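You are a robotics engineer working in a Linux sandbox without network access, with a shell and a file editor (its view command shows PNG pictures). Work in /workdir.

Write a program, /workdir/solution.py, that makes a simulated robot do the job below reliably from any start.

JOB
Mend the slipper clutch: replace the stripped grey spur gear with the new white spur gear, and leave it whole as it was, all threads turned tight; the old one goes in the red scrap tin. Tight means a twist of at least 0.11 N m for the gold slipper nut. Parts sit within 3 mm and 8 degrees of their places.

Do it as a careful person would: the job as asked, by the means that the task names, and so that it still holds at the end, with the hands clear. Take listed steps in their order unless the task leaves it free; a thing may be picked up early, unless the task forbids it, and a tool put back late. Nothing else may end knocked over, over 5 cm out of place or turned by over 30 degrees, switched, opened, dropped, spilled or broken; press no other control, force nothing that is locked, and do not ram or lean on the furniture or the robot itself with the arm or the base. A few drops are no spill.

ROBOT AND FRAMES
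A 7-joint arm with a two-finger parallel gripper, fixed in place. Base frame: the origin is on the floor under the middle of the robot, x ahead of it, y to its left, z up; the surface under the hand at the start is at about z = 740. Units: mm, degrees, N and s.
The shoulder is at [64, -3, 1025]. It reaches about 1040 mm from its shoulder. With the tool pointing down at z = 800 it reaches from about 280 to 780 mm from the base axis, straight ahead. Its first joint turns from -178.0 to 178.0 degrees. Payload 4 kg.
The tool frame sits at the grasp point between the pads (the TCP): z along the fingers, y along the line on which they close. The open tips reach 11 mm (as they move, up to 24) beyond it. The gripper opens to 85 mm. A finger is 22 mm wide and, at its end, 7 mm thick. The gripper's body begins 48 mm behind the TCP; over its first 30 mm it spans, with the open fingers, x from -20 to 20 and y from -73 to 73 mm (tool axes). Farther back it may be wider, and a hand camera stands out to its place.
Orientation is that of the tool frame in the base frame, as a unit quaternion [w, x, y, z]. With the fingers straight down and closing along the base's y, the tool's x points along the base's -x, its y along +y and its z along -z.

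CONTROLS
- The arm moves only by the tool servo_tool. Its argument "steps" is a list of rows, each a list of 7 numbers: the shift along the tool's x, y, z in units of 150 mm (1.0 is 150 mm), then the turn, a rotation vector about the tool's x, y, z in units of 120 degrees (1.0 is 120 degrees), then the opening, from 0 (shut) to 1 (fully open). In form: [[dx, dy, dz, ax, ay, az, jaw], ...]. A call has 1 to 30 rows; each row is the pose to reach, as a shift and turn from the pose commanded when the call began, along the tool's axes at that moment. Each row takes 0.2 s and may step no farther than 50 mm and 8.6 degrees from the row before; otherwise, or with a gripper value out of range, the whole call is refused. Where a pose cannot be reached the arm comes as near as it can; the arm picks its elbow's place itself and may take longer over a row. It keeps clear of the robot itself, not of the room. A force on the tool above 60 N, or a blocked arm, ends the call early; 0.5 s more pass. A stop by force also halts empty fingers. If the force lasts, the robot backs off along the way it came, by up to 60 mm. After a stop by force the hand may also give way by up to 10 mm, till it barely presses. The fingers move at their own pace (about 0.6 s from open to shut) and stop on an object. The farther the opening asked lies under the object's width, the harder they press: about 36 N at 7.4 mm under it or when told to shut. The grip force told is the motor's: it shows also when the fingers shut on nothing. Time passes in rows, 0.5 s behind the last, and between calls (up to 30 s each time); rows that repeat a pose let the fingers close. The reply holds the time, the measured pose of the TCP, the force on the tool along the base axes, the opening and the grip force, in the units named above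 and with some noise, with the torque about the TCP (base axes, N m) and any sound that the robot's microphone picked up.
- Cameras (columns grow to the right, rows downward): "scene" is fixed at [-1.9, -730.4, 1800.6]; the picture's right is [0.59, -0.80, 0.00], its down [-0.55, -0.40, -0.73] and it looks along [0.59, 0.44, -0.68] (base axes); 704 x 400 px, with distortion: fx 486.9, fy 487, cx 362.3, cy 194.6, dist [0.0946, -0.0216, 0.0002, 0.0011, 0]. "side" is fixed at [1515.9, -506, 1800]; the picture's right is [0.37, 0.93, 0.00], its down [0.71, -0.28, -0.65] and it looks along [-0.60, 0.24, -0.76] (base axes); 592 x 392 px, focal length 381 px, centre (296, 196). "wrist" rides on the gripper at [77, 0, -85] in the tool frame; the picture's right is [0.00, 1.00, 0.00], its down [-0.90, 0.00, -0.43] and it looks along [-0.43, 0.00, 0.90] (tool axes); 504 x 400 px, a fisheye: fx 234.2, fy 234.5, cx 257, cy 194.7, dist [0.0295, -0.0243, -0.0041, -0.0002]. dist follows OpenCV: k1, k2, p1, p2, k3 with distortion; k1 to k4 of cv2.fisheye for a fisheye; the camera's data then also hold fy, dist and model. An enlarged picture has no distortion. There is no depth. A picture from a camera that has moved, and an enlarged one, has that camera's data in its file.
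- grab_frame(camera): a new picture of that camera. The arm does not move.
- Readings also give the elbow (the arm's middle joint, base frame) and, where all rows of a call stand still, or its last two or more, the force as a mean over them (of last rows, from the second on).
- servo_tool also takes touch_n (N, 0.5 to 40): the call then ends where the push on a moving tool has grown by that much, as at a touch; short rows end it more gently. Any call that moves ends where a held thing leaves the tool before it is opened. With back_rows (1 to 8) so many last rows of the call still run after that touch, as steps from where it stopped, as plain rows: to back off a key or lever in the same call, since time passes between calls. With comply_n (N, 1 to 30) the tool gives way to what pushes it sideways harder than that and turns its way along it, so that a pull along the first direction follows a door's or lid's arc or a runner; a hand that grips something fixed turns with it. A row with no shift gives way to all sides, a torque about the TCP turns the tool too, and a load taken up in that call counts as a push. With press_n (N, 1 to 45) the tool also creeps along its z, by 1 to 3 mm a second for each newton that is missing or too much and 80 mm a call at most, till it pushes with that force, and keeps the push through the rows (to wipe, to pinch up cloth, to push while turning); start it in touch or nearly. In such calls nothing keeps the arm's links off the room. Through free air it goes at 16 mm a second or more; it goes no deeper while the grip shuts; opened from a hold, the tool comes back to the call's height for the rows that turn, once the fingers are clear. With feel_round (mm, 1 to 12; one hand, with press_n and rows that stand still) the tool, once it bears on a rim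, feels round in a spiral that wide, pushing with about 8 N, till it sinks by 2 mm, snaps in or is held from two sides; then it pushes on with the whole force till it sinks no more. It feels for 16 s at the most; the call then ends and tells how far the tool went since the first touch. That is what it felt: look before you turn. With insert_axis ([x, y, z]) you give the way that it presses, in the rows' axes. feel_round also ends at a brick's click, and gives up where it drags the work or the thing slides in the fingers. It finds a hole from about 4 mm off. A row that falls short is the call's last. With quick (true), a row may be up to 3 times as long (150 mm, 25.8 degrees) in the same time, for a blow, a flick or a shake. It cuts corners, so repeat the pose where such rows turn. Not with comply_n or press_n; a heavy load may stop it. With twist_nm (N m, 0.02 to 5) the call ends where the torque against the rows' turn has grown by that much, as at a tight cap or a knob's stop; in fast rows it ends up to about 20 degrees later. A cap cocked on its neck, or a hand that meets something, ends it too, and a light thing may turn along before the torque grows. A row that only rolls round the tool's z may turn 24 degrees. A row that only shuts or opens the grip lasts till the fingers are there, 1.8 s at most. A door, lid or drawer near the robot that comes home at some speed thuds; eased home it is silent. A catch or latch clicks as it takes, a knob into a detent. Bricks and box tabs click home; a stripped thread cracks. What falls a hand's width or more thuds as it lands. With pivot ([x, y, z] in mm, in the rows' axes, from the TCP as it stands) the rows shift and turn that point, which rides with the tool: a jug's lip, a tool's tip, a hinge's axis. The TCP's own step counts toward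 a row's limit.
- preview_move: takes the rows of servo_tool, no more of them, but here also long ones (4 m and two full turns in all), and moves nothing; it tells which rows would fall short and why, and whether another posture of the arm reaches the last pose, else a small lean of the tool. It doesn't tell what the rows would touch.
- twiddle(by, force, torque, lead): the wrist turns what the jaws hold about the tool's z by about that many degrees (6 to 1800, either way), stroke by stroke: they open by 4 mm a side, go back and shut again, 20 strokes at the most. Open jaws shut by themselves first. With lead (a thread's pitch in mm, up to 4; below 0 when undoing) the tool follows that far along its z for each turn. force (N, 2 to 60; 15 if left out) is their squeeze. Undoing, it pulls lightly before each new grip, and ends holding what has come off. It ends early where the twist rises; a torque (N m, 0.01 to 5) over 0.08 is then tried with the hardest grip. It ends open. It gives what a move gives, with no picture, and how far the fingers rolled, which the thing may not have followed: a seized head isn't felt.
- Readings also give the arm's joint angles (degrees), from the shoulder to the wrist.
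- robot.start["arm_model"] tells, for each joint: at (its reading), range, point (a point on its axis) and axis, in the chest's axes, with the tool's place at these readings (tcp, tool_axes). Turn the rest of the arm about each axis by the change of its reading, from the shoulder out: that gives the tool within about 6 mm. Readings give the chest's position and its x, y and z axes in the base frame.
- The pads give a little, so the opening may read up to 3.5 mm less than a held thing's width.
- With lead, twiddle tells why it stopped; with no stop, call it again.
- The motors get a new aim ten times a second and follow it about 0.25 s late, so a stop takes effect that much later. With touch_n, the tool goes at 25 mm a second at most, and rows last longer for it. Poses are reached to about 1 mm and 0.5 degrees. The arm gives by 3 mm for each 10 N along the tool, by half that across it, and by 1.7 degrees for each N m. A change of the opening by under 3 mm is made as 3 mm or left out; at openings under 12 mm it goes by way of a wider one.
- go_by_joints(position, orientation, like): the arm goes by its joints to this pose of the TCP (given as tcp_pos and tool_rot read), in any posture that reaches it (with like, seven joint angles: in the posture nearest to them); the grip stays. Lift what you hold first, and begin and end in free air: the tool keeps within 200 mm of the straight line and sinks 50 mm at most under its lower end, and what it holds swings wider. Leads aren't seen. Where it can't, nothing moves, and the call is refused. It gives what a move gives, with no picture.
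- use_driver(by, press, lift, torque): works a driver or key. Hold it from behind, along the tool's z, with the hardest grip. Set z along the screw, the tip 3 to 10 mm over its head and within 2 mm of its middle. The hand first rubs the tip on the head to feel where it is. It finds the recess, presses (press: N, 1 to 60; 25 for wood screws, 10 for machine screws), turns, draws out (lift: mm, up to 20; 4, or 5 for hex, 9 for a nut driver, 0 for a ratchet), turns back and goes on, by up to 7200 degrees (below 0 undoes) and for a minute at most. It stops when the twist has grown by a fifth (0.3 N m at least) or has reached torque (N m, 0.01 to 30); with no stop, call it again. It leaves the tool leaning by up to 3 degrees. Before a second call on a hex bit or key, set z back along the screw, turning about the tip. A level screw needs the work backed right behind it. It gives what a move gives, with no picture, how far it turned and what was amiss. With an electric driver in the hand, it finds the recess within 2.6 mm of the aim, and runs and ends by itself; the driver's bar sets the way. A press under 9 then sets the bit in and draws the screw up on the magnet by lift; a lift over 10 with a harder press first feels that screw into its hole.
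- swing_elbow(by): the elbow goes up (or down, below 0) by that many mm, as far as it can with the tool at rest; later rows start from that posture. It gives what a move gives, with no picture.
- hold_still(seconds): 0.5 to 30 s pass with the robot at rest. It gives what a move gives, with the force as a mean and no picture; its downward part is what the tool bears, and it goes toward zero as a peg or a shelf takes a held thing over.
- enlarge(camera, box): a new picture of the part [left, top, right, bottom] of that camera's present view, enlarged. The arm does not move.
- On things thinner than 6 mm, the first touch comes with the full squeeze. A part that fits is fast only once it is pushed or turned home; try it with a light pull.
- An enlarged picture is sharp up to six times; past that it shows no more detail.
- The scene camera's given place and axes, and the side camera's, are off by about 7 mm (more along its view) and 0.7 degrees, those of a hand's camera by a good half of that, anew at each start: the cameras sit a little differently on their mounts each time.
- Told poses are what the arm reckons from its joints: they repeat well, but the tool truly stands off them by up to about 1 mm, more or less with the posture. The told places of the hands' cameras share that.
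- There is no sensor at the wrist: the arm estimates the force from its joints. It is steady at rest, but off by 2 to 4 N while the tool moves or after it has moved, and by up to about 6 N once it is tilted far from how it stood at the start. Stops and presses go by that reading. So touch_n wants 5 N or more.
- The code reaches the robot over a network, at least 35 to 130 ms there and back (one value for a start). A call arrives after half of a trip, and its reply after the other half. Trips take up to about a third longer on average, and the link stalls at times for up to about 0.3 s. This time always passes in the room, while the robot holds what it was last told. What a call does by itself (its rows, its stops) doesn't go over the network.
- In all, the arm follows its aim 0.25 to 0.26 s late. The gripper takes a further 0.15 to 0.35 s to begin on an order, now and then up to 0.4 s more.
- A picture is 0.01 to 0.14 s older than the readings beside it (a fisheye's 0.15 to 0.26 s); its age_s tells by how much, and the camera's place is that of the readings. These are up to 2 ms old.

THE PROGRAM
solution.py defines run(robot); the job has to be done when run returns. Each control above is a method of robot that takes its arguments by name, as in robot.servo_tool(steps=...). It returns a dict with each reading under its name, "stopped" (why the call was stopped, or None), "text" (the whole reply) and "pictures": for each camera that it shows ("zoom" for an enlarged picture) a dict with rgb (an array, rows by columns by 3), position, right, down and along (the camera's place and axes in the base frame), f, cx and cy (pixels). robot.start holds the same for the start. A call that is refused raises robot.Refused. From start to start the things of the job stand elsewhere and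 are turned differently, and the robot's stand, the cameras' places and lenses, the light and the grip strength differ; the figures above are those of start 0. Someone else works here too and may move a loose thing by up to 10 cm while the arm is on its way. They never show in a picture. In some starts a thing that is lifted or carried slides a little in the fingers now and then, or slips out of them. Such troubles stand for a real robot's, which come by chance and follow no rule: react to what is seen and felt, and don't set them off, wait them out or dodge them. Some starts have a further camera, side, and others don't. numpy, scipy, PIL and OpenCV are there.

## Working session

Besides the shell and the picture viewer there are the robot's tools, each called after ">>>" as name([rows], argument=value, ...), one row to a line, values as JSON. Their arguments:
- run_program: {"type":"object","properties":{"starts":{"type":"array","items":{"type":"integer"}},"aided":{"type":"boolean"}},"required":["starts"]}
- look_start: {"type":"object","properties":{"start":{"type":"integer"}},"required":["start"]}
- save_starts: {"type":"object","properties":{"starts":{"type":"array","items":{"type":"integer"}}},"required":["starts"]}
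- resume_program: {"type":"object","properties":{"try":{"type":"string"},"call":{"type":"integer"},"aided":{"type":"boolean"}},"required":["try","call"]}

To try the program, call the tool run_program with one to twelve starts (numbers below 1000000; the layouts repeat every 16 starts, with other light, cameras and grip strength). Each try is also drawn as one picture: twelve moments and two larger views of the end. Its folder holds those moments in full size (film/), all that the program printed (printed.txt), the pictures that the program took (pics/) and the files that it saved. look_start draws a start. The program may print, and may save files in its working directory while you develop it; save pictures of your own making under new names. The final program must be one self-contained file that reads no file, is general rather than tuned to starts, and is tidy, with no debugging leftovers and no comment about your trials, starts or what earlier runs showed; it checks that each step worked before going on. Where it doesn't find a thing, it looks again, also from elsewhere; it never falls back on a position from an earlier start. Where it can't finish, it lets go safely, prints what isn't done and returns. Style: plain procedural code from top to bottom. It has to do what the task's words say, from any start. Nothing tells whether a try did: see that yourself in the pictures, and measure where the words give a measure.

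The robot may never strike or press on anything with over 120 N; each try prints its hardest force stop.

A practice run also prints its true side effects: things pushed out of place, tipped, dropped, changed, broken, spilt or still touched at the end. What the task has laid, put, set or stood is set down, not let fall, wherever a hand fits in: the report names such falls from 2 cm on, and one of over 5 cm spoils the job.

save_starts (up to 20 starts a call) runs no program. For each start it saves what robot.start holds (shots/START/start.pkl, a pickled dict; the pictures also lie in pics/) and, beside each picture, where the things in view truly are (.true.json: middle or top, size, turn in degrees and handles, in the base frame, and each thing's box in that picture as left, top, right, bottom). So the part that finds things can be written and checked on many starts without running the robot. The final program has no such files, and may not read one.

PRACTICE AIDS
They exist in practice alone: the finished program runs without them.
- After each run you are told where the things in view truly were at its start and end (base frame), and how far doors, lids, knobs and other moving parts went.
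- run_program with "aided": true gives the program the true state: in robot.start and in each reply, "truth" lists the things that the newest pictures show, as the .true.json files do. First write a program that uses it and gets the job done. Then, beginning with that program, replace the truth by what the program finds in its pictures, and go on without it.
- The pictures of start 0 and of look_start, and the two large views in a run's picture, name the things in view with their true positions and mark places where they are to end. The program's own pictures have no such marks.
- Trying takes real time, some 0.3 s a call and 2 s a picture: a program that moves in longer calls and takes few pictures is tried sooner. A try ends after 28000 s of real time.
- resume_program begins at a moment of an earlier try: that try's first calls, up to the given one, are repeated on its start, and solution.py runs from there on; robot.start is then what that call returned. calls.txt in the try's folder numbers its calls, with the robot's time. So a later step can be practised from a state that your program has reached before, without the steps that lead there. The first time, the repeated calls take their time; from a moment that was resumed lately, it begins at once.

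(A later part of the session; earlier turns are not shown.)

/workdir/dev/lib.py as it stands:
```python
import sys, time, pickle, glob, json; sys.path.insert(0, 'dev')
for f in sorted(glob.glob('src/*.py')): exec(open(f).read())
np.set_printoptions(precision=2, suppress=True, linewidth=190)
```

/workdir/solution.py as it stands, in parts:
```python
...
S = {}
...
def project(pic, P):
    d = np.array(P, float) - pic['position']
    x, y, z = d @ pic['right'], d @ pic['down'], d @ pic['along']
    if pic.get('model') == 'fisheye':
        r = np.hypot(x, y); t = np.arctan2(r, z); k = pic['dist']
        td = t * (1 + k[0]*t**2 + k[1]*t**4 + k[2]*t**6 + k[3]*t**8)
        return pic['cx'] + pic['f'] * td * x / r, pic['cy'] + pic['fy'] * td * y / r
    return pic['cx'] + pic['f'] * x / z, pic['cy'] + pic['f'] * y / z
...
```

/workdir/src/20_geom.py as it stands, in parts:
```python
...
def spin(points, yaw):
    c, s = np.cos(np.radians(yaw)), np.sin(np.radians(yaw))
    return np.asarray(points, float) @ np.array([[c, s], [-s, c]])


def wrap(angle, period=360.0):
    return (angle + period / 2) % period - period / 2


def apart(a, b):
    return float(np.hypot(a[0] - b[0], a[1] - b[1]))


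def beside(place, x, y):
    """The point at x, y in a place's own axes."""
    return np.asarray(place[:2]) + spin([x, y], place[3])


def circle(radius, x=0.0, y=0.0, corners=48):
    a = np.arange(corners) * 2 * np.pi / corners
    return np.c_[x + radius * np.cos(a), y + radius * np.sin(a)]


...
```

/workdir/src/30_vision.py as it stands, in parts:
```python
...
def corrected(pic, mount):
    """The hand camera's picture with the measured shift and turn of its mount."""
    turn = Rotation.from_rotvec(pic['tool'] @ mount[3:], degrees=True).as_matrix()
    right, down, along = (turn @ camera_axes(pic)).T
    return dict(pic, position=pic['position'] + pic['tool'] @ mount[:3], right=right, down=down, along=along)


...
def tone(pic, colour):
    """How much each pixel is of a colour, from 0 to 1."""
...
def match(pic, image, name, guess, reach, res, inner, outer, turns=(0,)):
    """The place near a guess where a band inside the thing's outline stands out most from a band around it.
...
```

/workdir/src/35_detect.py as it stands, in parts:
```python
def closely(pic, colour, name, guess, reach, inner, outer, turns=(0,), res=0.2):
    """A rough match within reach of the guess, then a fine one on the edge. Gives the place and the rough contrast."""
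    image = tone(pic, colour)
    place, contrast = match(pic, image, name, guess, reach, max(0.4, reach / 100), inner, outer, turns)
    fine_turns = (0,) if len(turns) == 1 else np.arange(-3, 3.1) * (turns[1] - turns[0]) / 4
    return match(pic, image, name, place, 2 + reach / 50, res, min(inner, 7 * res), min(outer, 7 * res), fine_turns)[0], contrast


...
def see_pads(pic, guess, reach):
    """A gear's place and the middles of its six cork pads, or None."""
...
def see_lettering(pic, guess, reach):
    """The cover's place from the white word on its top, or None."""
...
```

```bash
cd /workdir && cat > src/40_motion.py <<'EOF'
# ---------------------------------------------------------------- the arm

def pointing_down(yaw):
    return Rotation.from_euler('z', yaw, degrees=True).as_matrix() @ np.diag([1.0, -1.0, -1.0])


def hand_yaw():
    return float(np.degrees(np.arctan2(S['tool'][1, 0], S['tool'][0, 0])))


def bearing(xy):
    return float(np.degrees(np.arctan2(xy[1] - S['axis'][1], xy[0] - S['axis'][0])))


def note(reply, adopt=True):
    """Keep a reply's readings; adopt: the pose that the arm aims at is now the one that it has."""
    w, x, y, z = reply['tool_rot']
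    S.update(reply=reply, tcp=np.array(reply['tcp_pos'], float), tool=Rotation.from_quat([x, y, z, w]).as_matrix())
    if adopt:
        S.update(aim=S['tcp'].copy(), aim_tool=S['tool'].copy(), landings=1)
    return reply


def fell_short(reply):
    return any(key.startswith('out of reach') for key in reply)


def servo(rows, **options):
    """Run rows of shift (mm) and turn (degrees), and keep track of the pose that the arm aims at.

    Each move lands a little off its aim, so the aim is reckoned from the rows and only averaged with the readings.
    """
    steps = [[*(np.asarray(row[:3]) / 150).tolist(), *(np.asarray(row[3:]) / 120).tolist(), S['jaw'] / 85] for row in rows]
    reply = S['robot'].servo_tool(steps=steps, **options)
    adopt = bool(reply['stopped']) or fell_short(reply) or 'press_n' in options
    note(reply, adopt)
    if not adopt:
        S['aim'] = S['aim'] + S['aim_tool'] @ rows[-1][:3]
        S['aim_tool'] = S['aim_tool'] @ Rotation.from_rotvec(rows[-1][3:], degrees=True).as_matrix()
        free = np.linalg.norm(S['tcp'] - S['aim']) < 2.5 and np.linalg.norm(reply['wrist_force']) < 5
        if free and np.linalg.norm(rows[-1][:3]) > 1.5:
            S['landings'] = min(S['landings'] + 1, 6)
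            S['aim'] += (S['tcp'] - S['aim']) / S['landings']
            off = Rotation.from_matrix(S['aim_tool'].T @ S['tool']).as_rotvec()
            S['aim_tool'] = S['aim_tool'] @ Rotation.from_rotvec(off / S['landings']).as_matrix()
    return reply


def move(point, tool=None, step=40.0, **options):
    """Go straight to a pose, step mm a row. True if nothing stopped the arm."""
    tool = pointing_down(S['yaw']) if tool is None else tool
    while True:
        shift = S['aim_tool'].T @ (np.asarray(point, float) - S['aim'])
        turn = Rotation.from_matrix(S['aim_tool'].T @ tool).as_rotvec(degrees=True)
        count = max(1, int(np.ceil(max(np.linalg.norm(shift) / step, np.linalg.norm(turn) / 8))))
        reply = servo([np.r_[shift, turn] * (i + 1) / count for i in range(min(count, 30))], **options)
        if reply['stopped'] or count <= 30 or fell_short(reply):
            return not reply['stopped']


def rise(z, **options):
    return S['aim'][2] > z - 2 or move([*S['aim'][:2], z], **options)


def wrist_angle(xy, yaw):
    """What the last joint would read with the hand over xy at that yaw."""
    return wrap(S['reply']['joint angles'][6] + yaw - hand_yaw() - bearing(xy) + bearing(S['tcp']))


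def travel(xy, yaw, z=TRAVEL_Z):
    """Go up, turn the hand the way that its last joint allows, and go over xy at the height z."""
    if apart(S['aim'], xy) > 20 or abs(wrap(yaw - hand_yaw())) > 10:
        if not rise(z, step=30):
            return False
    roll = S['reply']['joint angles'][6] - wrist_angle(xy, yaw) - wrap(bearing(xy) - bearing(S['tcp']))
    S['yaw'] = yaw
    if abs(roll) > 25:
        count = int(np.ceil(abs(roll) / 20))
        if servo([[0, 0, 0, 0, 0, roll * (i + 1) / count] for i in range(count)])['stopped']:
            return False
    if apart(S['aim'], xy) > 20 and S['aim'][2] > z + 2:
        if not move([*xy[:2], min(S['aim'][2], max(z, TRAVEL_Z + 25))]):
            return False
    return move([*xy[:2], z])


def set_fingers(opening):
    S['jaw'] = float(opening)
    return servo([np.zeros(6)])['finger_gap']


def twiddle(**options):
    reply = note(S['robot'].twiddle(**options))
    S['jaw'] = 0.0 if reply['gripper_force'] > 3 else min(85.0, reply['finger_gap'])
    return reply['stopped'] or ''


def look(point, radius, settle=True):
    """An enlarged picture from the hand's camera of what lies within radius of a point."""
    if settle:
        note(S['robot'].hold_still(seconds=0.5), adopt=False)
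    lens = S['lens']
    carry = S['tool'] @ lens['tool'].T
    lens = corrected(dict(lens, position=S['tcp'] + carry @ (lens['position'] - lens['tcp']), tool=S['tool'],
                          **{key: carry @ lens[key] for key in ('right', 'down', 'along')}), S['mount'])
    rows, columns = lens['rgb'].shape[:2]
    half = int(np.clip(lens['f'] * np.arctan(radius / np.linalg.norm(point[:3] - lens['position'])), 42, 150))
    u, v = np.clip(project(lens, point[:3]), half, [columns - half, rows - half]).astype(int).tolist()
    reply = note(S['robot'].enlarge(camera='wrist', box=[u - half, v - half, u + half, v + half]), adopt=False)
    return corrected(dict(reply['pictures']['zoom'], tool=S['tool']), S['mount'])


def wide_look():
    note(S['robot'].hold_still(seconds=0.5), adopt=False)
    reply = note(S['robot'].grab_frame(camera='wrist'), adopt=False)
    return corrected(dict(reply['pictures']['wrist'], tool=S['tool']), S['mount'])


EOF
cat > src/50_find.py <<'EOF'
# ---------------------------------------------------------------- finding things

def find_board():
    """Find the blue board in the pictures at hand, go over it and make sure from there."""
    robot = S['robot']
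    for attempt in range(2):
        for camera in ('wrist', 'scene', 'side'):
            if camera not in robot.start['pictures']:
                continue
            pic = (robot.grab_frame(camera=camera) if attempt else robot.start)['pictures'][camera]
            board, contrast = match(pic, tone(pic, 'board'), 'board', [250, 0, BOARD_Z, 0], 800, 8, 200, 40, np.arange(-90, 90, 5))
            if contrast < 0.3:
                continue
            if spin(S['axis'] - board[:2], -board[3])[1] > 0:
                board[3] += 180
            xy = within_reach(beside(board, -150, -20), 600)
            x, y, z, w = Rotation.from_matrix(pointing_down(board[3])).as_quat().tolist()
            like = [bearing(xy), 30, 0, 80, 0, 70, float(wrap(board[3] - bearing(xy)))]
            try:
                note(robot.go_by_joints(position=[*xy.tolist(), SURVEY_Z + 40], orientation=[w, x, y, z], like=like))
            except robot.Refused:
                travel(xy, board[3], max(S['aim'][2], SURVEY_Z + 40))
            S['yaw'] = board[3]
            move([*within_reach(beside(board, -120, 0), 610), SURVEY_Z])
            pic = wide_look()
            board, contrast = match(pic, tone(pic, 'board'), 'board', board, 120, 2, 25, 25, np.arange(-10, 11, 1))
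            if contrast > 0.5:
                S['board'] = board
                return
            rise(SURVEY_Z + 40)
    raise RuntimeError('the blue board is not found')


def within_reach(xy, limit):
    offset = np.asarray(xy[:2]) - S['axis']
    return S['axis'] + offset * min(1.0, limit / np.linalg.norm(offset))


def see(name, pic, guess, reach, turn=12):
    """A thing's place in a picture, within reach of a guess and up to turn degrees from its yaw; or None."""
    turns = np.arange(-turn, turn + 1, 3 if turn <= 30 else 6)
    if name == 'gearbox':
        place, contrast = closely(pic, 'red', 'mount', guess, reach, 5, 3, turns)
        return place if contrast > 0.4 else None
    if name == 'tin':
        place, contrast = closely(pic, 'red', 'tin', guess, reach, 40, 6, np.arange(-90, 90, 6), res=0.5)
        return place if contrast > 0.65 else None
    if name == 'cover':
        if reach > 12:
            guess, contrast = closely(pic, 'bare', 'cover', guess, reach, 10, 5, turns, res=0.5)
            if contrast < 0.4:
                return None
        return see_lettering(pic, guess, 12)
    if 'gear' in name:
        found = see_pads(pic, guess, reach)
        return found and found[0]
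    place, contrast = closely(pic, PARTS[name]['colour'], name, guess, reach, 14, 3)
    return place if contrast > 0.55 else None


def survey(name, z):
    """Look over the board, from one side and then from others, for a thing whose foot is at about the height z."""
    board = S['board']
    for x, y in ((-130, 0), (0, -40), (-200, -70), (-130, 60), (100, -60), (-60, -130)):
        xy = within_reach(beside(board, x, y), 610)
        travel(xy, board[3], SURVEY_Z)
        middle = np.r_[S['tcp'][:2] + spin([20, 0], board[3]), z]
        place = see(name, look(middle, 230), [*middle, board[3]], 170, turn=30 if name == 'gearbox' else 180)
        if place is not None:
            return place
    raise RuntimeError(f'the {name} is not found')


def calibrate():
    """Measure how the hand's camera sits on its mount, from the new gear's pads seen from several sides."""
    for _ in range(3):
        S['mount'] = np.zeros(6)
        gear = survey('new gear', BOSS_Z)
        low = 815 if apart(gear, S['gearbox']) > 160 else TRAVEL_Z
        views = []
        for x, y, z, turn in ((0, 0, TRAVEL_Z + 10, 0), (-40, 45, low + 50, 0), (0, 0, low, -70), (0, 0, low, 110), (0, 0, low, 0)):
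            S['yaw'] = S['board'][3] + turn
            point = [*(gear[:2] + spin([x, y], S['board'][3])), z]
            move(point) if views else travel(point, S['yaw'], z)
            pic = look(gear, 42)
            found = see_pads(pic, gear, 30)
            if found is None:
                break
            gear[3] = found[0][3]
            if not views:
                gear = found[0]
            views.append((pic, project(pic, found[1])))
        else:
            top = BOSS_Z + PARTS['new gear']['height']
            fit = least_squares(mount_errors, np.r_[np.zeros(6), gear[:2], top, gear[3]], args=(views, top))
            if np.sqrt(np.mean(fit.fun ** 2)) < 3:
                S['mount'] = fit.x[:6]
                S['new gear'] = np.array([fit.x[6], fit.x[7], BOSS_Z, fit.x[9]])
                return
    raise RuntimeError('the new gear is not seen clearly')


def mount_errors(values, views, top):
    """How far the pads lie from where a mount (6 values) and a gear (x, y, z, yaw) would put them, in usual errors."""
    pads = np.c_[spin(circle(PAD_CIRCLE, corners=6), values[9]) + values[6:8], np.full(6, values[8])]
    errors = [values[:3] / 4, values[3:6] / 0.4, [(values[8] - top) / 0.5]]
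    for pic, pixels in views:
        off = (project(corrected(pic, values[:6]), pads) - pixels) * np.linalg.norm(pads[0] - pic['position']) / pic['f']
        errors += [off.mean(0) / 0.15, (off - off.mean(0)).ravel() / 0.025]
    return np.concatenate(errors)


def over_gearbox(z=TRAVEL_Z):
    """Bring the hand over the shaft and measure the gearbox's place from there."""
    for _ in range(4):
        box = S['gearbox']
        if not travel(box, box[3], z):
            return False
        place = see('gearbox', look(np.r_[beside(box, 12, 0), MOUNT_Z], 62), box, 25)
        S['gearbox'] = survey('gearbox', MOUNT_Z) if place is None else place
        if place is not None and apart(place, box) < 8 and abs(wrap(place[3] - box[3])) < 5:
            return True
    raise RuntimeError('the gearbox is not seen clearly')


def on_shaft(name):
    """Where a part belongs."""
    box = S['gearbox']
    return np.array([box[0], box[1], PARTS[name]['seat'], box[3]])


def seated(name):
    """With the hand over the shaft: whether the part is seen in its place. One that sits high is seen off the shaft."""
    place = on_shaft(name)
    if name == 'spring':
        return True
    seen = see(name, look(place + [0, 0, PARTS[name]['height'], 0], 38, settle=False), place, 10)
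    return seen is not None and apart(seen, place) < 1.6


EOF
cat > src/60_room.py <<'EOF'
# ---------------------------------------------------------------- room for the hand

def things_around(skip):
    """Points spread over the things on the board, as rows of x, y and the height of the top there."""
    boxes = [(S['gearbox'], -65, 65, 45, 762), (S['gearbox'], -40, 55, 36, 822), (S['gearbox'], -27, 41, 27, 868)]
    if skip != 'tin':
        boxes.append((S['tin'], -45, 45, 40, 778))
    if skip != 'new gear':
        boxes.append((np.r_[S['boss'][:2], 0, 0], -20, 20, 20, 768))
    for name, part in PARTS.items():
        if name != skip and S.get(name) is not None:
            back, front, side = (-27, 41, 27) if name == 'cover' else (-part['radius'], part['radius'], part['radius'])
            boxes.append((S[name], back, front, side, S[name][2] + part['height']))
    points = []
    for place, back, front, side, top in boxes:
        x, y = np.meshgrid(np.linspace(back, front, int((front - back) / 7) + 2), np.linspace(-side, side, int(side / 3.5) + 2))
        points.append(np.c_[spin(np.c_[x.ravel(), y.ravel()], place[3]) + place[:2], np.full(x.size, top)])
    return np.vstack(points)


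def clearance(points, xy, z, yaw, opening, load=None):
    """The least sideways distance from the points to the hand with its TCP at xy, z, and to its load."""
    boxes = [(-11, 11, opening / 2 + 9, -26), (-14, 14, opening / 2 + 24, -12), (-20, 20, 73, 5),
             (-48, 48, 48, 65), (45, 105, 38, 60)] + ([load] if load else [])
    x, y = spin(points[:, :2] - xy[:2], -yaw).T
    least = 99.0
    for back, front, side, bottom in boxes:
        low = points[:, 2] > z + bottom
        if low.any():
            along = np.maximum(np.maximum(back - x[low], x[low] - front), 0)
            least = min(least, np.hypot(along, np.maximum(abs(y[low]) - side, 0)).min())
    return least


def opening_for(name):
    return PARTS[name]['width'] + 14


def best_yaw(name, place, z, opening, yaws):
    """Of the yaws, in the order of liking, the first that leaves the hand good room, or else the roomiest."""
    points = things_around(name)
    yaws = [yaw for yaw in yaws if abs(wrist_angle(place, yaw)) < 165]
    room = [min(clearance(points, place, z, yaw, opening), 20) for yaw in yaws]
    return yaws[int(np.argmax(room))]


def parking(name):
    """A free place on the board for a part, within reach and near the gearbox; its yaw is that of the hand."""
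    board, part = S['board'], PARTS[name]
    points = things_around(name)
    back, front, side = (-27, 41, 27) if name == 'cover' else (-part['radius'], part['radius'], part['radius'])
    load = (back - 6, front + 6, side + 6, -99)
    limit = max(apart(S['gearbox'], S['axis']) + 5, 660)
    best, best_worth = None, -np.inf
    for x in range(-200, 101, 8):
        for y in range(-88, 89, 8):
            for turn in (0, -90, 180):
                place = np.array([*beside(board, x, y), BOARD_Z, board[3] + turn])
                foot = spin([[back, side], [front, -side]], turn) + [x, y]
                if abs(foot[:, 1]).max() > 98 or not 340 < apart(place, S['axis']) < limit or abs(wrist_angle(place, place[3])) > 160:
                    continue
                room = clearance(points, place, BOARD_Z + part['grip'], place[3], opening_for(name), load)
                worth = (min(room, 16) - 0.02 * apart(place, S['gearbox']) - 0.01 * abs(turn) - 0.03 * max(abs(y) - 60, 0)
                         + 0.04 * min(apart(place, S['tin']), apart(place, S['boss']), 70 + 1.2 * front))
                if room > 3 and worth > best_worth:
                    best, best_worth = place, worth
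    if best is None:
        raise RuntimeError(f'there is no room for the {name}')
    return best


EOF
cat > src/70_job.py <<'EOF'
# ---------------------------------------------------------------- handling parts

def holding(name):
    return abs(S['reply']['finger_gap'] - PARTS[name]['width']) < 3.5 and S['jaw'] == 0


def carry_z(name):
    return max(TRAVEL_Z, SHAFT_TOP + 14 + PARTS[name]['grip'])


def lower(point, force, tool=None, step=1.0, tries=3):
    """Feel down to just past a point; where the touch comes early, feel again. True if the point was reached."""
    for _ in range(tries):
        move(np.asarray(point) - [0, 0, 2.5], tool, step=step, touch_n=force)
        if S['tcp'][2] < point[2] + 1.5:
            return True
    return False


def grip(name, place):
    """Close the fingers on a part, and remember how it sits in them."""
    S['jaw'] = opening_for(name)
    z = place[2] + PARTS[name]['grip']
    move([*place[:2], z + PARTS[name]['height'] / 2 + 12], step=25)
    move([*place[:2], z], step=5, touch_n=12)
    if S['tcp'][2] > z + 3:
        move([*place[:2], z], step=2, touch_n=12)
    if S['tcp'][2] < z + 3:
        set_fingers(0)
    if not holding(name):
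        set_fingers(opening_for(name))
        return False
    S['held'] = np.array([spin(place[:2] - S['tcp'][:2], -hand_yaw())[0], 0, place[2] - S['tcp'][2], wrap(place[3] - hand_yaw())])
    return True


def in_hand(name):
    """Measure how the held part sits in the fingers."""
    held = S['held']
    guess = np.array([*(S['tcp'][:2] + spin(held[:2], hand_yaw())), S['tcp'][2] + held[2], hand_yaw() + held[3]])
    pic = look(guess + [0, 0, PARTS[name]['height'], 0], 32, settle=False)
    seen = see(name, pic, guess, 8) if name != 'spring' else guess
    if seen is None:
        return False
    S['held'] = np.array([*spin(seen[:2] - S['tcp'][:2], -hand_yaw()), held[2], wrap(seen[3] - hand_yaw())])
    return True


def tcp_for(place):
    """Where the TCP has to be for the held part to be at a place."""
    return np.r_[place[:2] - spin(S['held'][:2], S['yaw']), place[2] - S['held'][2]]


def let_go(name):
    set_fingers(PARTS[name]['width'] + 9)
    rise(S['tcp'][2] + PARTS[name]['height'] / 2 + 14, step=6)


def take_off(name):
    """Take a part off the shaft."""
    for _ in range(3):
        S['jaw'] = opening_for(name)
        over_gearbox(TRAVEL_Z + 10 if name == 'cover' else TRAVEL_Z)
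        seated(name)
        place = on_shaft(name)
        if name == 'nut':
            move([*place[:2], place[2] + PARTS[name]['grip']], step=8, touch_n=12)
            for _ in range(5):
                if 'come off' in twiddle(by=-1800, lead=-PITCH, force=30):
                    break
            set_fingers(0)
            S['held'] = np.array([0, 0, -PARTS[name]['grip'], 0])
        elif not grip(name, place):
            continue
        rise(carry_z(name) - 12, step=4, touch_n=30)
        if holding(name):
            travel(S['gearbox'], S['gearbox'][3], carry_z(name))
            in_hand(name)
            return
    raise RuntimeError(f'the {name} does not come off')


def park(name):
    """Set the held part down on a free place of the board."""
    place = parking(name)
    travel(place, place[3], carry_z(name))
    in_hand(name)
    point = tcp_for(place)
    move(point + [0, 0, 10], step=25)
    if not holding(name):
        raise RuntimeError(f'the {name} is lost')
    lower(point, 5, tries=2)
    let_go(name)
    S[name] = place + [0, 0, 0, S['held'][3]]
    rise(point[2] + 45)
    seen = see(name, look(place + [0, 0, PARTS[name]['height'] / 2, 0], PARTS[name]['radius'] + 25), S[name], 15)
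    if seen is None:
        raise RuntimeError(f'the {name} is not where it was put')
    S[name] = seen


def fetch(name):
    """Pick a part up from where it stands."""
    part = PARTS[name]
    for _ in range(5):
        place = S[name]
        first = place[3] if name != 'new gear' else S['board'][3]
        yaw = best_yaw(name, place, place[2] + part['grip'], opening_for(name), first + np.array([0, 30, -30, 60, -60, 90, -90, 180]))
        S['jaw'] = opening_for(name)
        travel(place, yaw)
        move([*place[:2], place[2] + part['grip'] + part['height'] / 2 + 35])
        seen = see(name, look(place + [0, 0, part['height'] / 2, 0], part['radius'] + 25), place, 15)
        if seen is None:
            S[name] = survey(name, place[2])
            continue
        S[name] = seen
        if apart(seen, place) < 6 and grip(name, seen):
            rise(S['tcp'][2] + 16, step=4)
            if holding(name):
                in_hand(name)
                S[name] = None
                return
    raise RuntimeError(f'the {name} cannot be picked up')


def scrap():
    """Lay the held old gear in the tin."""
    name = 'old gear'
    for _ in range(4):
        tin = S['tin']
        turns = [0, 180, 20, -20, 160, 200, 35, -35, 145, 215]
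        yaws = sorted(tin[3] + 90 + np.array(turns), key=lambda yaw: abs(wrap(yaw - tin[3] - 90, 180)) + abs(wrap(yaw - S['board'][3])) / 20)
        yaw = best_yaw('tin', tin, 776, 50, yaws)
        travel(tin[:2] - spin([45, 0], yaw), yaw)
        seen = see('tin', look(tin + [0, 0, 15, 0], 105), tin, 40)
        S['tin'] = survey('tin', BOARD_Z) if seen is None else seen
        if seen is not None and apart(seen, tin) < 10 and abs(wrap(seen[3] - tin[3], 180)) < 12:
            break
    else:
        raise RuntimeError('the tin is not seen clearly')
    place = S['tin'] + [0, 0, 4, 0]
    point = tcp_for(place)
    move(point + [0, 0, 60])
    in_hand(name)
    move(point + [0, 0, 30], step=15)
    lower(point, 5, step=1.5, tries=1)
    set_fingers(PARTS[name]['width'] + 5)
    rise(point[2] + 30, step=5)
    rise(point[2] + 70)
    if see(name, look(place, 55), place, 25) is None:
        raise RuntimeError('the old gear is not in the tin')


def put_on(name):
    """Put the held part on the shaft."""
    part = PARTS[name]
    over_gearbox(carry_z(name))
    if not holding(name):
        raise RuntimeError(f'the {name} is lost')
    in_hand(name)
    place = on_shaft(name)
    if name in ('cover', 'new gear'):
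        S['yaw'] = place[3] - wrap(S['held'][3] - (0.6 if name == 'cover' else 0), 360 if name == 'cover' else 60)
    point = tcp_for(place)
    tip = tcp_for(np.r_[place[:2], SHAFT_TOP])
    if name == 'cover':
        move(point + [0, 0, 40], step=10)
        move(point + [0, 0, 12], step=4, touch_n=8)
        lower(point, 8, tries=1)
        servo([np.zeros(6)] * 10, press_n=28)
        S['aim'][2] -= 0
    elif name == 'nut':
        move(tip + [0, 0, 4], step=10)
        lower(tip - [0, 0, 3], 5, tries=1)
        for _ in range(5):
            if 'torque' in twiddle(by=1080, lead=PITCH, force=30, torque=TWIST):
                break
        else:
            raise RuntimeError('the nut does not get tight')
    else:
        move(tip + [0, 0, 4], step=10)
        move(tip - [0, 0, 6], step=1.5, touch_n=8)
        if not lower(point, 14, step=2, tries=4):
            raise RuntimeError(f'the {name} does not go on')
    let_go(name)
    over_gearbox(TRAVEL_Z + 10 if name == 'cover' else TRAVEL_Z)
    if not seated(name):
        print(f'the {name} is not seen in its place')


def mend():
    find_board()
    S['gearbox'] = survey('gearbox', MOUNT_Z)
    calibrate()
    S['boss'] = S['new gear']
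    S['tin'] = survey('tin', BOARD_Z)
    for name in ('cover', 'nut', 'spring', 'plate'):
        take_off(name)
        park(name)
    take_off('old gear')
    scrap()
    for name in ('new gear', 'plate', 'spring', 'nut', 'cover'):
        fetch(name)
        put_on(name)


def run(robot):
    S.clear()
    S.update(robot=robot, mount=np.zeros(6), jaw=85.0, axis=np.array(robot.start['arm_model']['point'][0][:2]))
    note(robot.start)
    S['yaw'] = hand_yaw()
    S['lens'] = dict(robot.start['pictures']['wrist'], tool=S['tool'], tcp=S['tcp'])
    try:
        mend()
        print('Done.')
    except RuntimeError as trouble:
        print('Not done:', trouble)
    rise(TRAVEL_Z + 30)
EOF
python - <<'EOF'
s=open('/workdir/src/50_find.py').read()
s=s.replace("        return found and found[0]\n","        return None if found is None else found[0]\n")
open('/workdir/src/50_find.py','w').write(s)
EOF
cat > dev/hook.py <<'EOF'


# ======================= DEV ONLY
import pickle, time as _time
_LOG = open('log.txt', 'w'); _N = [0, 0]; _PICS = []
np.set_printoptions(precision=2, suppress=True, linewidth=250)
def _log(*a):
    _LOG.write('%6.1f ' % S.get('reply', {}).get('time', 0) + '  ' * _N[1] + ' '.join(str(x) for x in a) + '\n'); _LOG.flush()
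_SHORT = {'new white spur gear': 'new', 'black gear cover': 'cover', 'red scrap tin': 'tin', 'test gearbox': 'box'}
def _truth(reply):
    out = {}
    for t in reply.get('truth') or []:
        n = t['name']
        if 'centre' in t and (n in _SHORT or 'slipper' in n or 'spur' in n or 'plate' in n) and 'leaflet' not in n:
            out[_SHORT.get(n, n.split()[-1] if 'gear' not in n else 'old')] = (*t['centre'], t['yaw'], t['tilt'])
    return out
def _fmt(x):
    if isinstance(x, dict): return '<pic %s>' % x.get('id', '')
    if isinstance(x, np.ndarray) and x.size > 8: return '<arr>'
    if isinstance(x, (list, tuple)): return '[' + ' '.join(_fmt(v) for v in x) + ']'
    if isinstance(x, (float, np.floating)): return '%.2f' % x
    return str(x)
def _trace(name, enter=True):
    f = globals()[name]
    def g(*a, **k):
        args = ' '.join([_fmt(x) for x in a] + ['%s=%s' % (n, _fmt(v)) for n, v in k.items()])
        if enter: _log(name, args); _N[1] += 1
        try: r = f(*a, **k)
        finally:
            if enter: _N[1] -= 1
        _log(('<- ' + name) if enter else name + ' ' + args + ' ->', _fmt(r), ('held ' + _fmt(S['held'])) if name in ('in_hand', 'grip') and 'held' in S else '', ('mount ' + _fmt(S['mount'])) if name == 'calibrate' else '')
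        return r
    globals()[name] = g
def _keep(name):
    f = globals()[name]
    def g(*a, **k):
        pic = f(*a, **k); pic['id'] = _N[0]; _N[0] += 1
        tr = _truth(S['reply'])
        cv2.imwrite('v%03d.jpg' % pic['id'], pic['rgb'][:, :, ::-1], [1, 95])
        _PICS.append(dict(pic, rgb=None, tcp=S['tcp'], truth=tr, gap=S['reply']['finger_gap'], mount=S['mount']))
        pickle.dump(_PICS, open('views.pkl', 'wb'))
        old = S.setdefault('_truth', {})
        _log('PIC', pic['id'], 'tcp', S['tcp'], 'yaw %.1f' % hand_yaw(), {n: v for n, v in tr.items() if old.get(n) != v})
        old.update(tr)
        return pic
    globals()[name] = g
_note = note
def note(reply, adopt=True):
    r = _note(reply, adopt)
    if not reply.get('pictures') or reply['stopped']:
        known = ('stopped', 'text', 'time', 'tcp_pos', 'tool_rot', 'wrist_force', 'moment', 'finger_gap', 'gripper_force', 'joint angles', 'elbow', 'chest position', 'chest axes', 'pictures', 'truth', 'arm_model')
        extra = {k: v for k, v in reply.items() if k not in known and 'mean' not in k and 'joints allow' not in k}
        _log('.', S['tcp'], 'yaw %.1f' % hand_yaw(), 'F', reply['wrist_force'], 'gap', reply['finger_gap'], 'q7', reply['joint angles'][6], reply['stopped'] or '', extra or '')
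    return r
for _n in ('look', 'wide_look'): _keep(_n)
for _n in _TRACE_IN: _trace(_n)
for _n in _TRACE_OUT: _trace(_n, False)
_run = run
def run(robot):
    t = _time.time()
    try: _run(robot)
    finally: print('sim', S['reply']['time'], 'real', round(_time.time() - t), 'pics', _N[0])
EOF
cat > build.sh <<'EOF'
#!/bin/bash
# ./build.sh [dev]
cd /workdir; cat src/*.py > solution.py
if [ "$1" = dev ]; then cat dev/trace.py dev/hook.py >> solution.py; fi
python -m py_compile solution.py && wc -l solution.py
EOF
cat > dev/trace.py <<'EOF'

_TRACE_IN = ('find_board', 'survey', 'calibrate', 'over_gearbox', 'seated', 'grip', 'in_hand', 'take_off', 'park', 'fetch', 'scrap', 'put_on', 'lower', 'twiddle')
_TRACE_OUT = ('see', 'closely', 'parking', 'best_yaw')
EOF
chmod +x build.sh; ./build.sh dev
```

```text
838 solution.py
```

```bash
cd /workdir && sed -i 's/(0, 0, low, -70), (0, 0, low, 110), (0, 0, low, 0))/(0, 0, low, -70), (0, 0, low, 0), (0, 0, low, 110))/' src/50_find.py && ./build.sh dev
```

```text
838 solution.py
```

>>> run_program(starts=[0,1,3], aided=true)

```text
start 0: the program crashed; ended at 12 s after 4 calls; force stops 0; side effects: none; picture: runs/016_start0/film.png
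truly, at the start (base frame, mm): new white spur gear middle [350.0, 385.0, 761.0], turned 0.0 degrees; black gear cover middle [569.0, 433.0, 843.0], turned 0.0 degrees; red scrap tin top [374.0, 495.0, 754.0], turned 0.0 degrees; white spring divider middle [262.0, 398.0, 753.0], turned 0.0 degrees; short blue spring middle [209.0, 398.0, 758.0], turned 0.0 degrees; gold spring cup middle [262.0, 458.0, 754.0], turned 0.0 degrees; long red spring middle [209.0, 458.0, 765.0], turned 0.0 degrees; red scrap tin middle [374.0, 495.0, 759.0], turned 0.0 degrees; gold shock body middle [155.0, 455.0, 767.0], turned 0.0 degrees; black rod end middle [235.0, 516.0, 761.0], turned 0.0 degrees; test gearbox middle [562.0, 433.0, 804.0], turned 0.0 degrees; blue parts board middle [562.0, 433.0, 751.0], turned 0.0 degrees; shock stand middle [52.0, 458.0, 767.0], turned 0.0 degrees; grey parts board middle [52.0, 458.0, 753.0], turned 0.0 degrees
truly, at the end (base frame, mm): new white spur gear middle [350.0, 385.0, 761.0], turned 0.0 degrees; black gear cover middle [569.0, 433.0, 843.0], turned 0.0 degrees; red scrap tin top [374.0, 495.0, 754.0], turned 0.0 degrees; test gearbox middle [562.0, 433.0, 804.0], turned 0.0 degrees; red scrap tin middle [374.0, 495.0, 759.0], turned 0.0 degrees; blue parts board middle [562.0, 433.0, 751.0], turned 0.0 degrees; gold spring cup middle [262.0, 458.0, 754.0], turned 0.0 degrees; white spring divider middle [262.0, 398.0, 753.0], turned 0.0 degrees; black rod end middle [235.0, 516.0, 761.0], turned 0.0 degrees; long red spring middle [209.0, 458.0, 765.0], turned 0.0 degrees; slipper clutch leaflet middle [533.0, 715.0, 873.0], turned -3.0 degrees; short blue spring middle [209.0, 398.0, 758.0], turned 0.0 degrees; gold shock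 body middle [155.0, 455.0, 767.0], turned 0.0 degrees
sim 11.6 real 3 pics 0
Traceback (most recent call last):
  File "solution.py", line 837, in run
    try: _run(robot)
         ~~~~^^^^^^^
  File "solution.py", line 769, in run
    mend()
    ~~~~^^
  File "solution.py", line 747, in mend
    find_board()
    ~~~~~~~~~~^^
  File "solution.py", line 804, in g
    try: r = f(*a, **k)
             ~^^^^^^^^^
  File "solution.py", line 369, in find_board
    pic = wide_look()
  File "solution.py", line 813, in g
    pic = f(*a, **k); pic['id'] = _N[0]; _N[0] += 1
  File "solution.py", line 341, in wide_look
    reply = note(S['robot'].grab_frame(camera='wrist'), adopt=False)
  File "solution.py", line 825, in note
    r = _note(reply, adopt)
  File "solution.py", line 243, in note
    w, x, y, z = reply['tool_rot']
                 ~~~~~^^^^^^^^^^^^
KeyError: 'tool_rot'

start 1: the program crashed; ended at 12 s after 4 calls; force stops 0; side effects: none; picture: runs/016_start1/film.png
truly, at the start (base frame, mm): new white spur gear middle [555.0, 60.0, 761.0], turned -45.0 degrees; black gear cover middle [744.0, -61.0, 843.0], turned -45.0 degrees; red scrap tin top [589.0, -66.0, 753.0], turned 49.0 degrees; red scrap tin middle [588.0, -66.0, 758.0], turned 49.0 degrees; white spring divider middle [502.0, 131.0, 753.0], turned -45.0 degrees; short blue spring middle [465.0, 169.0, 758.0], turned -45.0 degrees; gold spring cup middle [545.0, 174.0, 754.0], turned -45.0 degrees; long red spring middle [507.0, 211.0, 765.0], turned -45.0 degrees; gold shock body middle [467.0, 247.0, 767.0], turned -45.0 degrees; test gearbox middle [739.0, -56.0, 804.0], turned -45.0 degrees; black rod end middle [566.0, 234.0, 761.0], turned -45.0 degrees; blue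 parts board middle [739.0, -56.0, 751.0], turned -45.0 degrees; shock stand middle [396.0, 322.0, 767.0], turned -45.0 degrees
truly, at the end (base frame, mm): new white spur gear middle [555.0, 60.0, 761.0], turned -45.0 degrees; black gear cover middle [744.0, -61.0, 843.0], turned -45.0 degrees; red scrap tin top [589.0, -66.0, 753.0], turned 49.0 degrees; test gearbox middle [739.0, -56.0, 804.0], turned -45.0 degrees; red scrap tin middle [588.0, -66.0, 758.0], turned 49.0 degrees; blue parts board middle [739.0, -56.0, 751.0], turned -45.0 degrees; gold spring cup middle [545.0, 174.0, 754.0], turned -45.0 degrees; white spring divider middle [502.0, 131.0, 753.0], turned -45.0 degrees; black rod end middle [566.0, 234.0, 761.0], turned -45.0 degrees; long red spring middle [507.0, 211.0, 765.0], turned -45.0 degrees; short blue spring middle [465.0, 169.0, 758.0], turned -45.0 degrees; slipper clutch leaflet middle [933.0, 183.0, 873.0], turned -40.0 degrees; gold shock body middle [467.0, 247.0, 767.0], turned -45.0 degrees
sim 12.0 real 3 pics 0
Traceback (most recent call last):
  File "solution.py", line 837, in run
    try: _run(robot)
         ~~~~^^^^^^^
  File "solution.py", line 769, in run
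    mend()
    ~~~~^^
  File "solution.py", line 747, in mend
    find_board()
    ~~~~~~~~~~^^
  File "solution.py", line 804, in g
    try: r = f(*a, **k)
             ~^^^^^^^^^
  File "solution.py", line 369, in find_board
    pic = wide_look()
  File "solution.py", line 813, in g
    pic = f(*a, **k); pic['id'] = _N[0]; _N[0] += 1
  File "solution.py", line 341, in wide_look
    reply = note(S['robot'].grab_frame(camera='wrist'), adopt=False)
  File "solution.py", line 825, in note
    r = _note(reply, adopt)
  File "solution.py", line 243, in note
    w, x, y, z = reply['tool_rot']
                 ~~~~~^^^^^^^^^^^^
KeyError: 'tool_rot'

start 3: the program crashed; ended at 6 s after 4 calls; force stops 0; side effects: none; picture: runs/016_start3/film.png
truly, at the start (base frame, mm): new white spur gear middle [385.0, -350.0, 761.0], turned -90.0 degrees; black gear cover middle [433.0, -569.0, 843.0], turned -90.0 degrees; red scrap tin top [496.0, -428.0, 754.0], turned 170.0 degrees
truly, at the end (base frame, mm): new white spur gear middle [385.0, -350.0, 761.0], turned -90.0 degrees; black gear cover middle [433.0, -569.0, 843.0], turned -90.0 degrees; red scrap tin top [496.0, -428.0, 754.0], turned 170.0 degrees; test gearbox middle [433.0, -562.0, 804.0], turned -90.0 degrees; red scrap tin middle [496.0, -428.0, 759.0], turned 170.0 degrees; blue parts board middle [433.0, -562.0, 751.0], turned -90.0 degrees; gold spring cup middle [458.0, -262.0, 754.0], turned -90.0 degrees; white spring divider middle [398.0, -262.0, 753.0], turned -90.0 degrees; black rod end middle [516.0, -235.0, 761.0], turned -90.0 degrees; long red spring middle [458.0, -209.0, 765.0], turned -90.0 degrees; short blue spring middle [398.0, -209.0, 758.0], turned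 -90.0 degrees; slipper clutch leaflet middle [694.0, -650.0, 873.0], turned -94.0 degrees; gold shock body middle [455.0, -155.0, 767.0], turned -90.0 degrees
sim 5.8 real 2 pics 0
Traceback (most recent call last):
  File "solution.py", line 837, in run
    try: _run(robot)
         ~~~~^^^^^^^
  File "solution.py", line 769, in run
    mend()
    ~~~~^^
  File "solution.py", line 747, in mend
    find_board()
    ~~~~~~~~~~^^
  File "solution.py", line 804, in g
    try: r = f(*a, **k)
             ~^^^^^^^^^
  File "solution.py", line 369, in find_board
    pic = wide_look()
  File "solution.py", line 813, in g
    pic = f(*a, **k); pic['id'] = _N[0]; _N[0] += 1
  File "solution.py", line 341, in wide_look
    reply = note(S['robot'].grab_frame(camera='wrist'), adopt=False)
  File "solution.py", line 825, in note
    r = _note(reply, adopt)
  File "solution.py", line 243, in note
    w, x, y, z = reply['tool_rot']
                 ~~~~~^^^^^^^^^^^^
KeyError: 'tool_rot'
```

```bash
cd /workdir && python - <<'EOF'
s=open('src/40_motion.py').read()
s=s.replace("reply = note(S['robot'].enlarge(camera='wrist', box=[u - half, v - half, u + half, v + half]), adopt=False)","reply = S['robot'].enlarge(camera='wrist', box=[u - half, v - half, u + half, v + half])")
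s=s.replace("reply = note(S['robot'].grab_frame(camera='wrist'), adopt=False)","reply = S['robot'].grab_frame(camera='wrist')")
open('src/40_motion.py','w').write(s)
s=open('dev/hook.py').read()
s=s.replace("tr = _truth(S['reply'])","tr = _truth(_LAST[0])")
s=s.replace("""    t = _time.time()
""","""    t = _time.time()
    def spy(f):
        def g(**k):
            _LAST[0] = f(**k); return _LAST[0]
        return g
    robot.enlarge = spy(robot.enlarge); robot.grab_frame = spy(robot.grab_frame)
""").replace("_PICS = []","_PICS = []; _LAST = [{}]")
open('dev/hook.py','w').write(s)
EOF
./build.sh dev
```

```text
843 solution.py
```

>>> run_program(starts=[0,1,3], aided=true)

```text
start 0: the program ran to its end; ended at 35 s after 33 calls; force stops 0; side effects: none; picture: runs/017_start0/film.png
truly, at the start (base frame, mm): new white spur gear middle [350.0, 385.0, 761.0], turned 0.0 degrees; black gear cover middle [569.0, 433.0, 843.0], turned 0.0 degrees; red scrap tin top [374.0, 495.0, 754.0], turned 0.0 degrees; white spring divider middle [262.0, 398.0, 753.0], turned 0.0 degrees; short blue spring middle [209.0, 398.0, 758.0], turned 0.0 degrees; gold spring cup middle [262.0, 458.0, 754.0], turned 0.0 degrees; long red spring middle [209.0, 458.0, 765.0], turned 0.0 degrees; red scrap tin middle [374.0, 495.0, 759.0], turned 0.0 degrees; gold shock body middle [155.0, 455.0, 767.0], turned 0.0 degrees; black rod end middle [235.0, 516.0, 761.0], turned 0.0 degrees; test gearbox middle [562.0, 433.0, 804.0], turned 0.0 degrees; blue parts board middle [562.0, 433.0, 751.0], turned 0.0 degrees; shock stand middle [52.0, 458.0, 767.0], turned 0.0 degrees; grey parts board middle [52.0, 458.0, 753.0], turned 0.0 degrees
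truly, at the end (base frame, mm): new white spur gear middle [350.0, 385.0, 761.0], turned 0.0 degrees; black gear cover middle [569.0, 433.0, 843.0], turned 0.0 degrees; red scrap tin top [374.0, 495.0, 754.0], turned 0.0 degrees; test gearbox middle [562.0, 433.0, 804.0], turned 0.0 degrees; red scrap tin middle [374.0, 495.0, 759.0], turned 0.0 degrees; blue parts board middle [562.0, 433.0, 751.0], turned 0.0 degrees; gold spring cup middle [262.0, 458.0, 754.0], turned 0.0 degrees; white spring divider middle [262.0, 398.0, 753.0], turned 0.0 degrees; slipper clutch leaflet middle [533.0, 715.0, 873.0], turned -3.0 degrees; long red spring middle [209.0, 458.0, 765.0], turned 0.0 degrees; gold shock body middle [155.0, 455.0, 767.0], turned 0.0 degrees
Not done: the blue board is not found
sim 34.9 real 13 pics 6

start 1: the program ran to its end; ended at 40 s after 33 calls; force stops 0; side effects: none; picture: runs/017_start1/film.png
truly, at the start (base frame, mm): new white spur gear middle [555.0, 60.0, 761.0], turned -45.0 degrees; black gear cover middle [744.0, -61.0, 843.0], turned -45.0 degrees; red scrap tin top [589.0, -66.0, 753.0], turned 49.0 degrees; red scrap tin middle [588.0, -66.0, 758.0], turned 49.0 degrees; white spring divider middle [502.0, 131.0, 753.0], turned -45.0 degrees; short blue spring middle [465.0, 169.0, 758.0], turned -45.0 degrees; gold spring cup middle [545.0, 174.0, 754.0], turned -45.0 degrees; long red spring middle [507.0, 211.0, 765.0], turned -45.0 degrees; gold shock body middle [467.0, 247.0, 767.0], turned -45.0 degrees; test gearbox middle [739.0, -56.0, 804.0], turned -45.0 degrees; black rod end middle [566.0, 234.0, 761.0], turned -45.0 degrees; blue parts board middle [739.0, -56.0, 751.0], turned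 -45.0 degrees; shock stand middle [396.0, 322.0, 767.0], turned -45.0 degrees
truly, at the end (base frame, mm): new white spur gear middle [555.0, 60.0, 761.0], turned -45.0 degrees; black gear cover middle [744.0, -61.0, 843.0], turned -45.0 degrees; red scrap tin top [589.0, -66.0, 753.0], turned 49.0 degrees; test gearbox middle [739.0, -56.0, 804.0], turned -45.0 degrees; red scrap tin middle [588.0, -66.0, 758.0], turned 49.0 degrees; blue parts board middle [739.0, -56.0, 751.0], turned -45.0 degrees; gold spring cup middle [545.0, 174.0, 754.0], turned -45.0 degrees; white spring divider middle [502.0, 131.0, 753.0], turned -45.0 degrees; long red spring middle [507.0, 211.0, 765.0], turned -45.0 degrees; slipper clutch leaflet middle [933.0, 183.0, 873.0], turned -40.0 degrees; gold shock body middle [467.0, 247.0, 767.0], turned -45.0 degrees
Not done: the blue board is not found
sim 39.6 real 14 pics 6

start 3: the program ran to its end; ended at 29 s after 33 calls; force stops 0; side effects: none; picture: runs/017_start3/film.png
truly, at the start (base frame, mm): new white spur gear middle [385.0, -350.0, 761.0], turned -90.0 degrees; black gear cover middle [433.0, -569.0, 843.0], turned -90.0 degrees; red scrap tin top [496.0, -428.0, 754.0], turned 170.0 degrees
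truly, at the end (base frame, mm): new white spur gear middle [385.0, -350.0, 761.0], turned -90.0 degrees; black gear cover middle [433.0, -569.0, 843.0], turned -90.0 degrees; red scrap tin top [496.0, -428.0, 754.0], turned 170.0 degrees; test gearbox middle [433.0, -562.0, 804.0], turned -90.0 degrees; red scrap tin middle [496.0, -428.0, 759.0], turned 170.0 degrees; blue parts board middle [433.0, -562.0, 751.0], turned -90.0 degrees; gold spring cup middle [458.0, -262.0, 754.0], turned -90.0 degrees; white spring divider middle [398.0, -262.0, 753.0], turned -90.0 degrees; black rod end middle [516.0, -235.0, 761.0], turned -90.0 degrees; long red spring middle [458.0, -209.0, 765.0], turned -90.0 degrees; short blue spring middle [398.0, -209.0, 758.0], turned -90.0 degrees; slipper clutch leaflet middle [694.0, -650.0, 873.0], turned -94.0 degrees; gold shock body middle [455.0, -155.0, 767.0], turned -90.0 degrees
Not done: the blue board is not found
sim 29.4 real 12 pics 6
```

```bash
cd /workdir && head -20 runs/017_start1/log.txt | cut -c1-200; cat >> dev/lib.py <<'EOF'
def views(run):
    V = pickle.load(open(f'runs/{run}/views.pkl', 'rb'))
    for v in V: v['rgb'] = cv2.imread(f'runs/{run}/v{v["id"]:03d}.jpg')[:, :, ::-1]
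    return V
EOF
cat > dev/t.py <<'EOF'
exec(open('dev/lib.py').read())
ims=[]
for run, b in [('017_start0', [562,433,750,0]), ('017_start1', [739,-56,750,-45]), ('017_start3', [433,-562,750,-90])]:
    p = views(run)[0]; t = tone(p, 'board')
    print(match(p, t, 'board', b, 120, 2, 25, 25, np.arange(-10, 11, 1)))
    ims.append(np.vstack([p['rgb'][:,:,::-1], np.dstack([t*255]*3).astype(np.uint8)]))
cv2.imwrite('m.png', np.hstack(ims))
EOF
python dev/t.py
```

```text
   0.0 find_board 
   9.8   . [ 610.5   28.3 1040. ] yaw -44.2 F [-2.8, -1.5, -0.9] gap 85.2 q7 -40.2  
  10.8   . [ 646.7   22.1 1000. ] yaw -44.2 F [0.7, -1.0, 0.7] gap 85.2 q7 -39.3  
  11.9   . [ 646.2   22.2 1000.2] yaw -44.2 F [-0.1, -0.2, 1.4] gap 85.2 q7 -39.3  
  11.9   PIC 0 tcp [ 646.2   22.2 1000.2] yaw -44.2 {'new': (555.0, 60.0, 761.0, -45.0, 0), 'cover': (744.0, -61.0, 843.0, -45.0, 0), 'box': (739.0, -56.0, 804.0, -45.0, 0), 'tin': (588.0, -66.0, 758.
  13.2   . [ 645.7   22.7 1039.4] yaw -44.2 F [-1.2, -1.4, -0.5] gap 85.2 q7 -40.1  
  15.0   . [ 564.8   79.6 1040.2] yaw -45.3 F [-3.1, -1.9, 1.4] gap 85.2 q7 -53.8  
  16.0   . [600.2  71.  999.4] yaw -45.4 F [0.0, -1.2, 1.2] gap 85.2 q7 -52.1  
  17.1   . [599.8  71.2 999.5] yaw -45.4 F [0.5, -1.3, 1.3] gap 85.2 q7 -52.1  
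  17.1   PIC 1 tcp [599.8  71.2 999.5] yaw -45.4 {}
  18.4   . [ 599.8   71.  1039.7] yaw -45.4 F [-0.7, -0.3, 0.7] gap 85.2 q7 -52.1  
  20.2   . [ 619.8   49.2 1039.6] yaw -45.3 F [-0.5, -0.1, -0.5] gap 85.2 q7 -42.0  
  21.2   . [ 655.3   41.6 1000.6] yaw -45.6 F [-1.5, -0.9, 1.0] gap 85.2 q7 -41.3  
  22.3   . [ 654.8   41.8 1001. ] yaw -45.6 F [-1.9, -0.7, 1.0] gap 85.2 q7 -41.3  
  22.3   PIC 2 tcp [ 654.8   41.8 1001. ] yaw -45.6 {}
  23.4   . [ 654.8   42.  1039.7] yaw -45.6 F [-1.2, -1.3, -0.6] gap 85.2 q7 -42.2  
  24.9   . [ 622.5   23.5 1039.9] yaw -45.0 F [-0.8, -0.7, 2.1] gap 85.2 q7 -39.2  
  26.1   . [657.2  14.8 999.4] yaw -45.1 F [-1.4, 0.2, 0.2] gap 85.2 q7 -38.5  
  27.2   . [657.2  14.8 999.6] yaw -45.6 F [-0.6, 0.8, -0.3] gap 85.2 q7 -39.0  
  27.2   PIC 3 tcp [657.2  14.8 999.6] yaw -45.6 {}
(array([560.6 , 436.79, 750.  ,  -0.63]), 0.4579201340675354)
(array([743.49, -66.33, 750.  , -44.92]), 0.4443083703517914)
(array([ 445.92, -565.92,  750.  ,  -89.91]), 0.4256506860256195)
```

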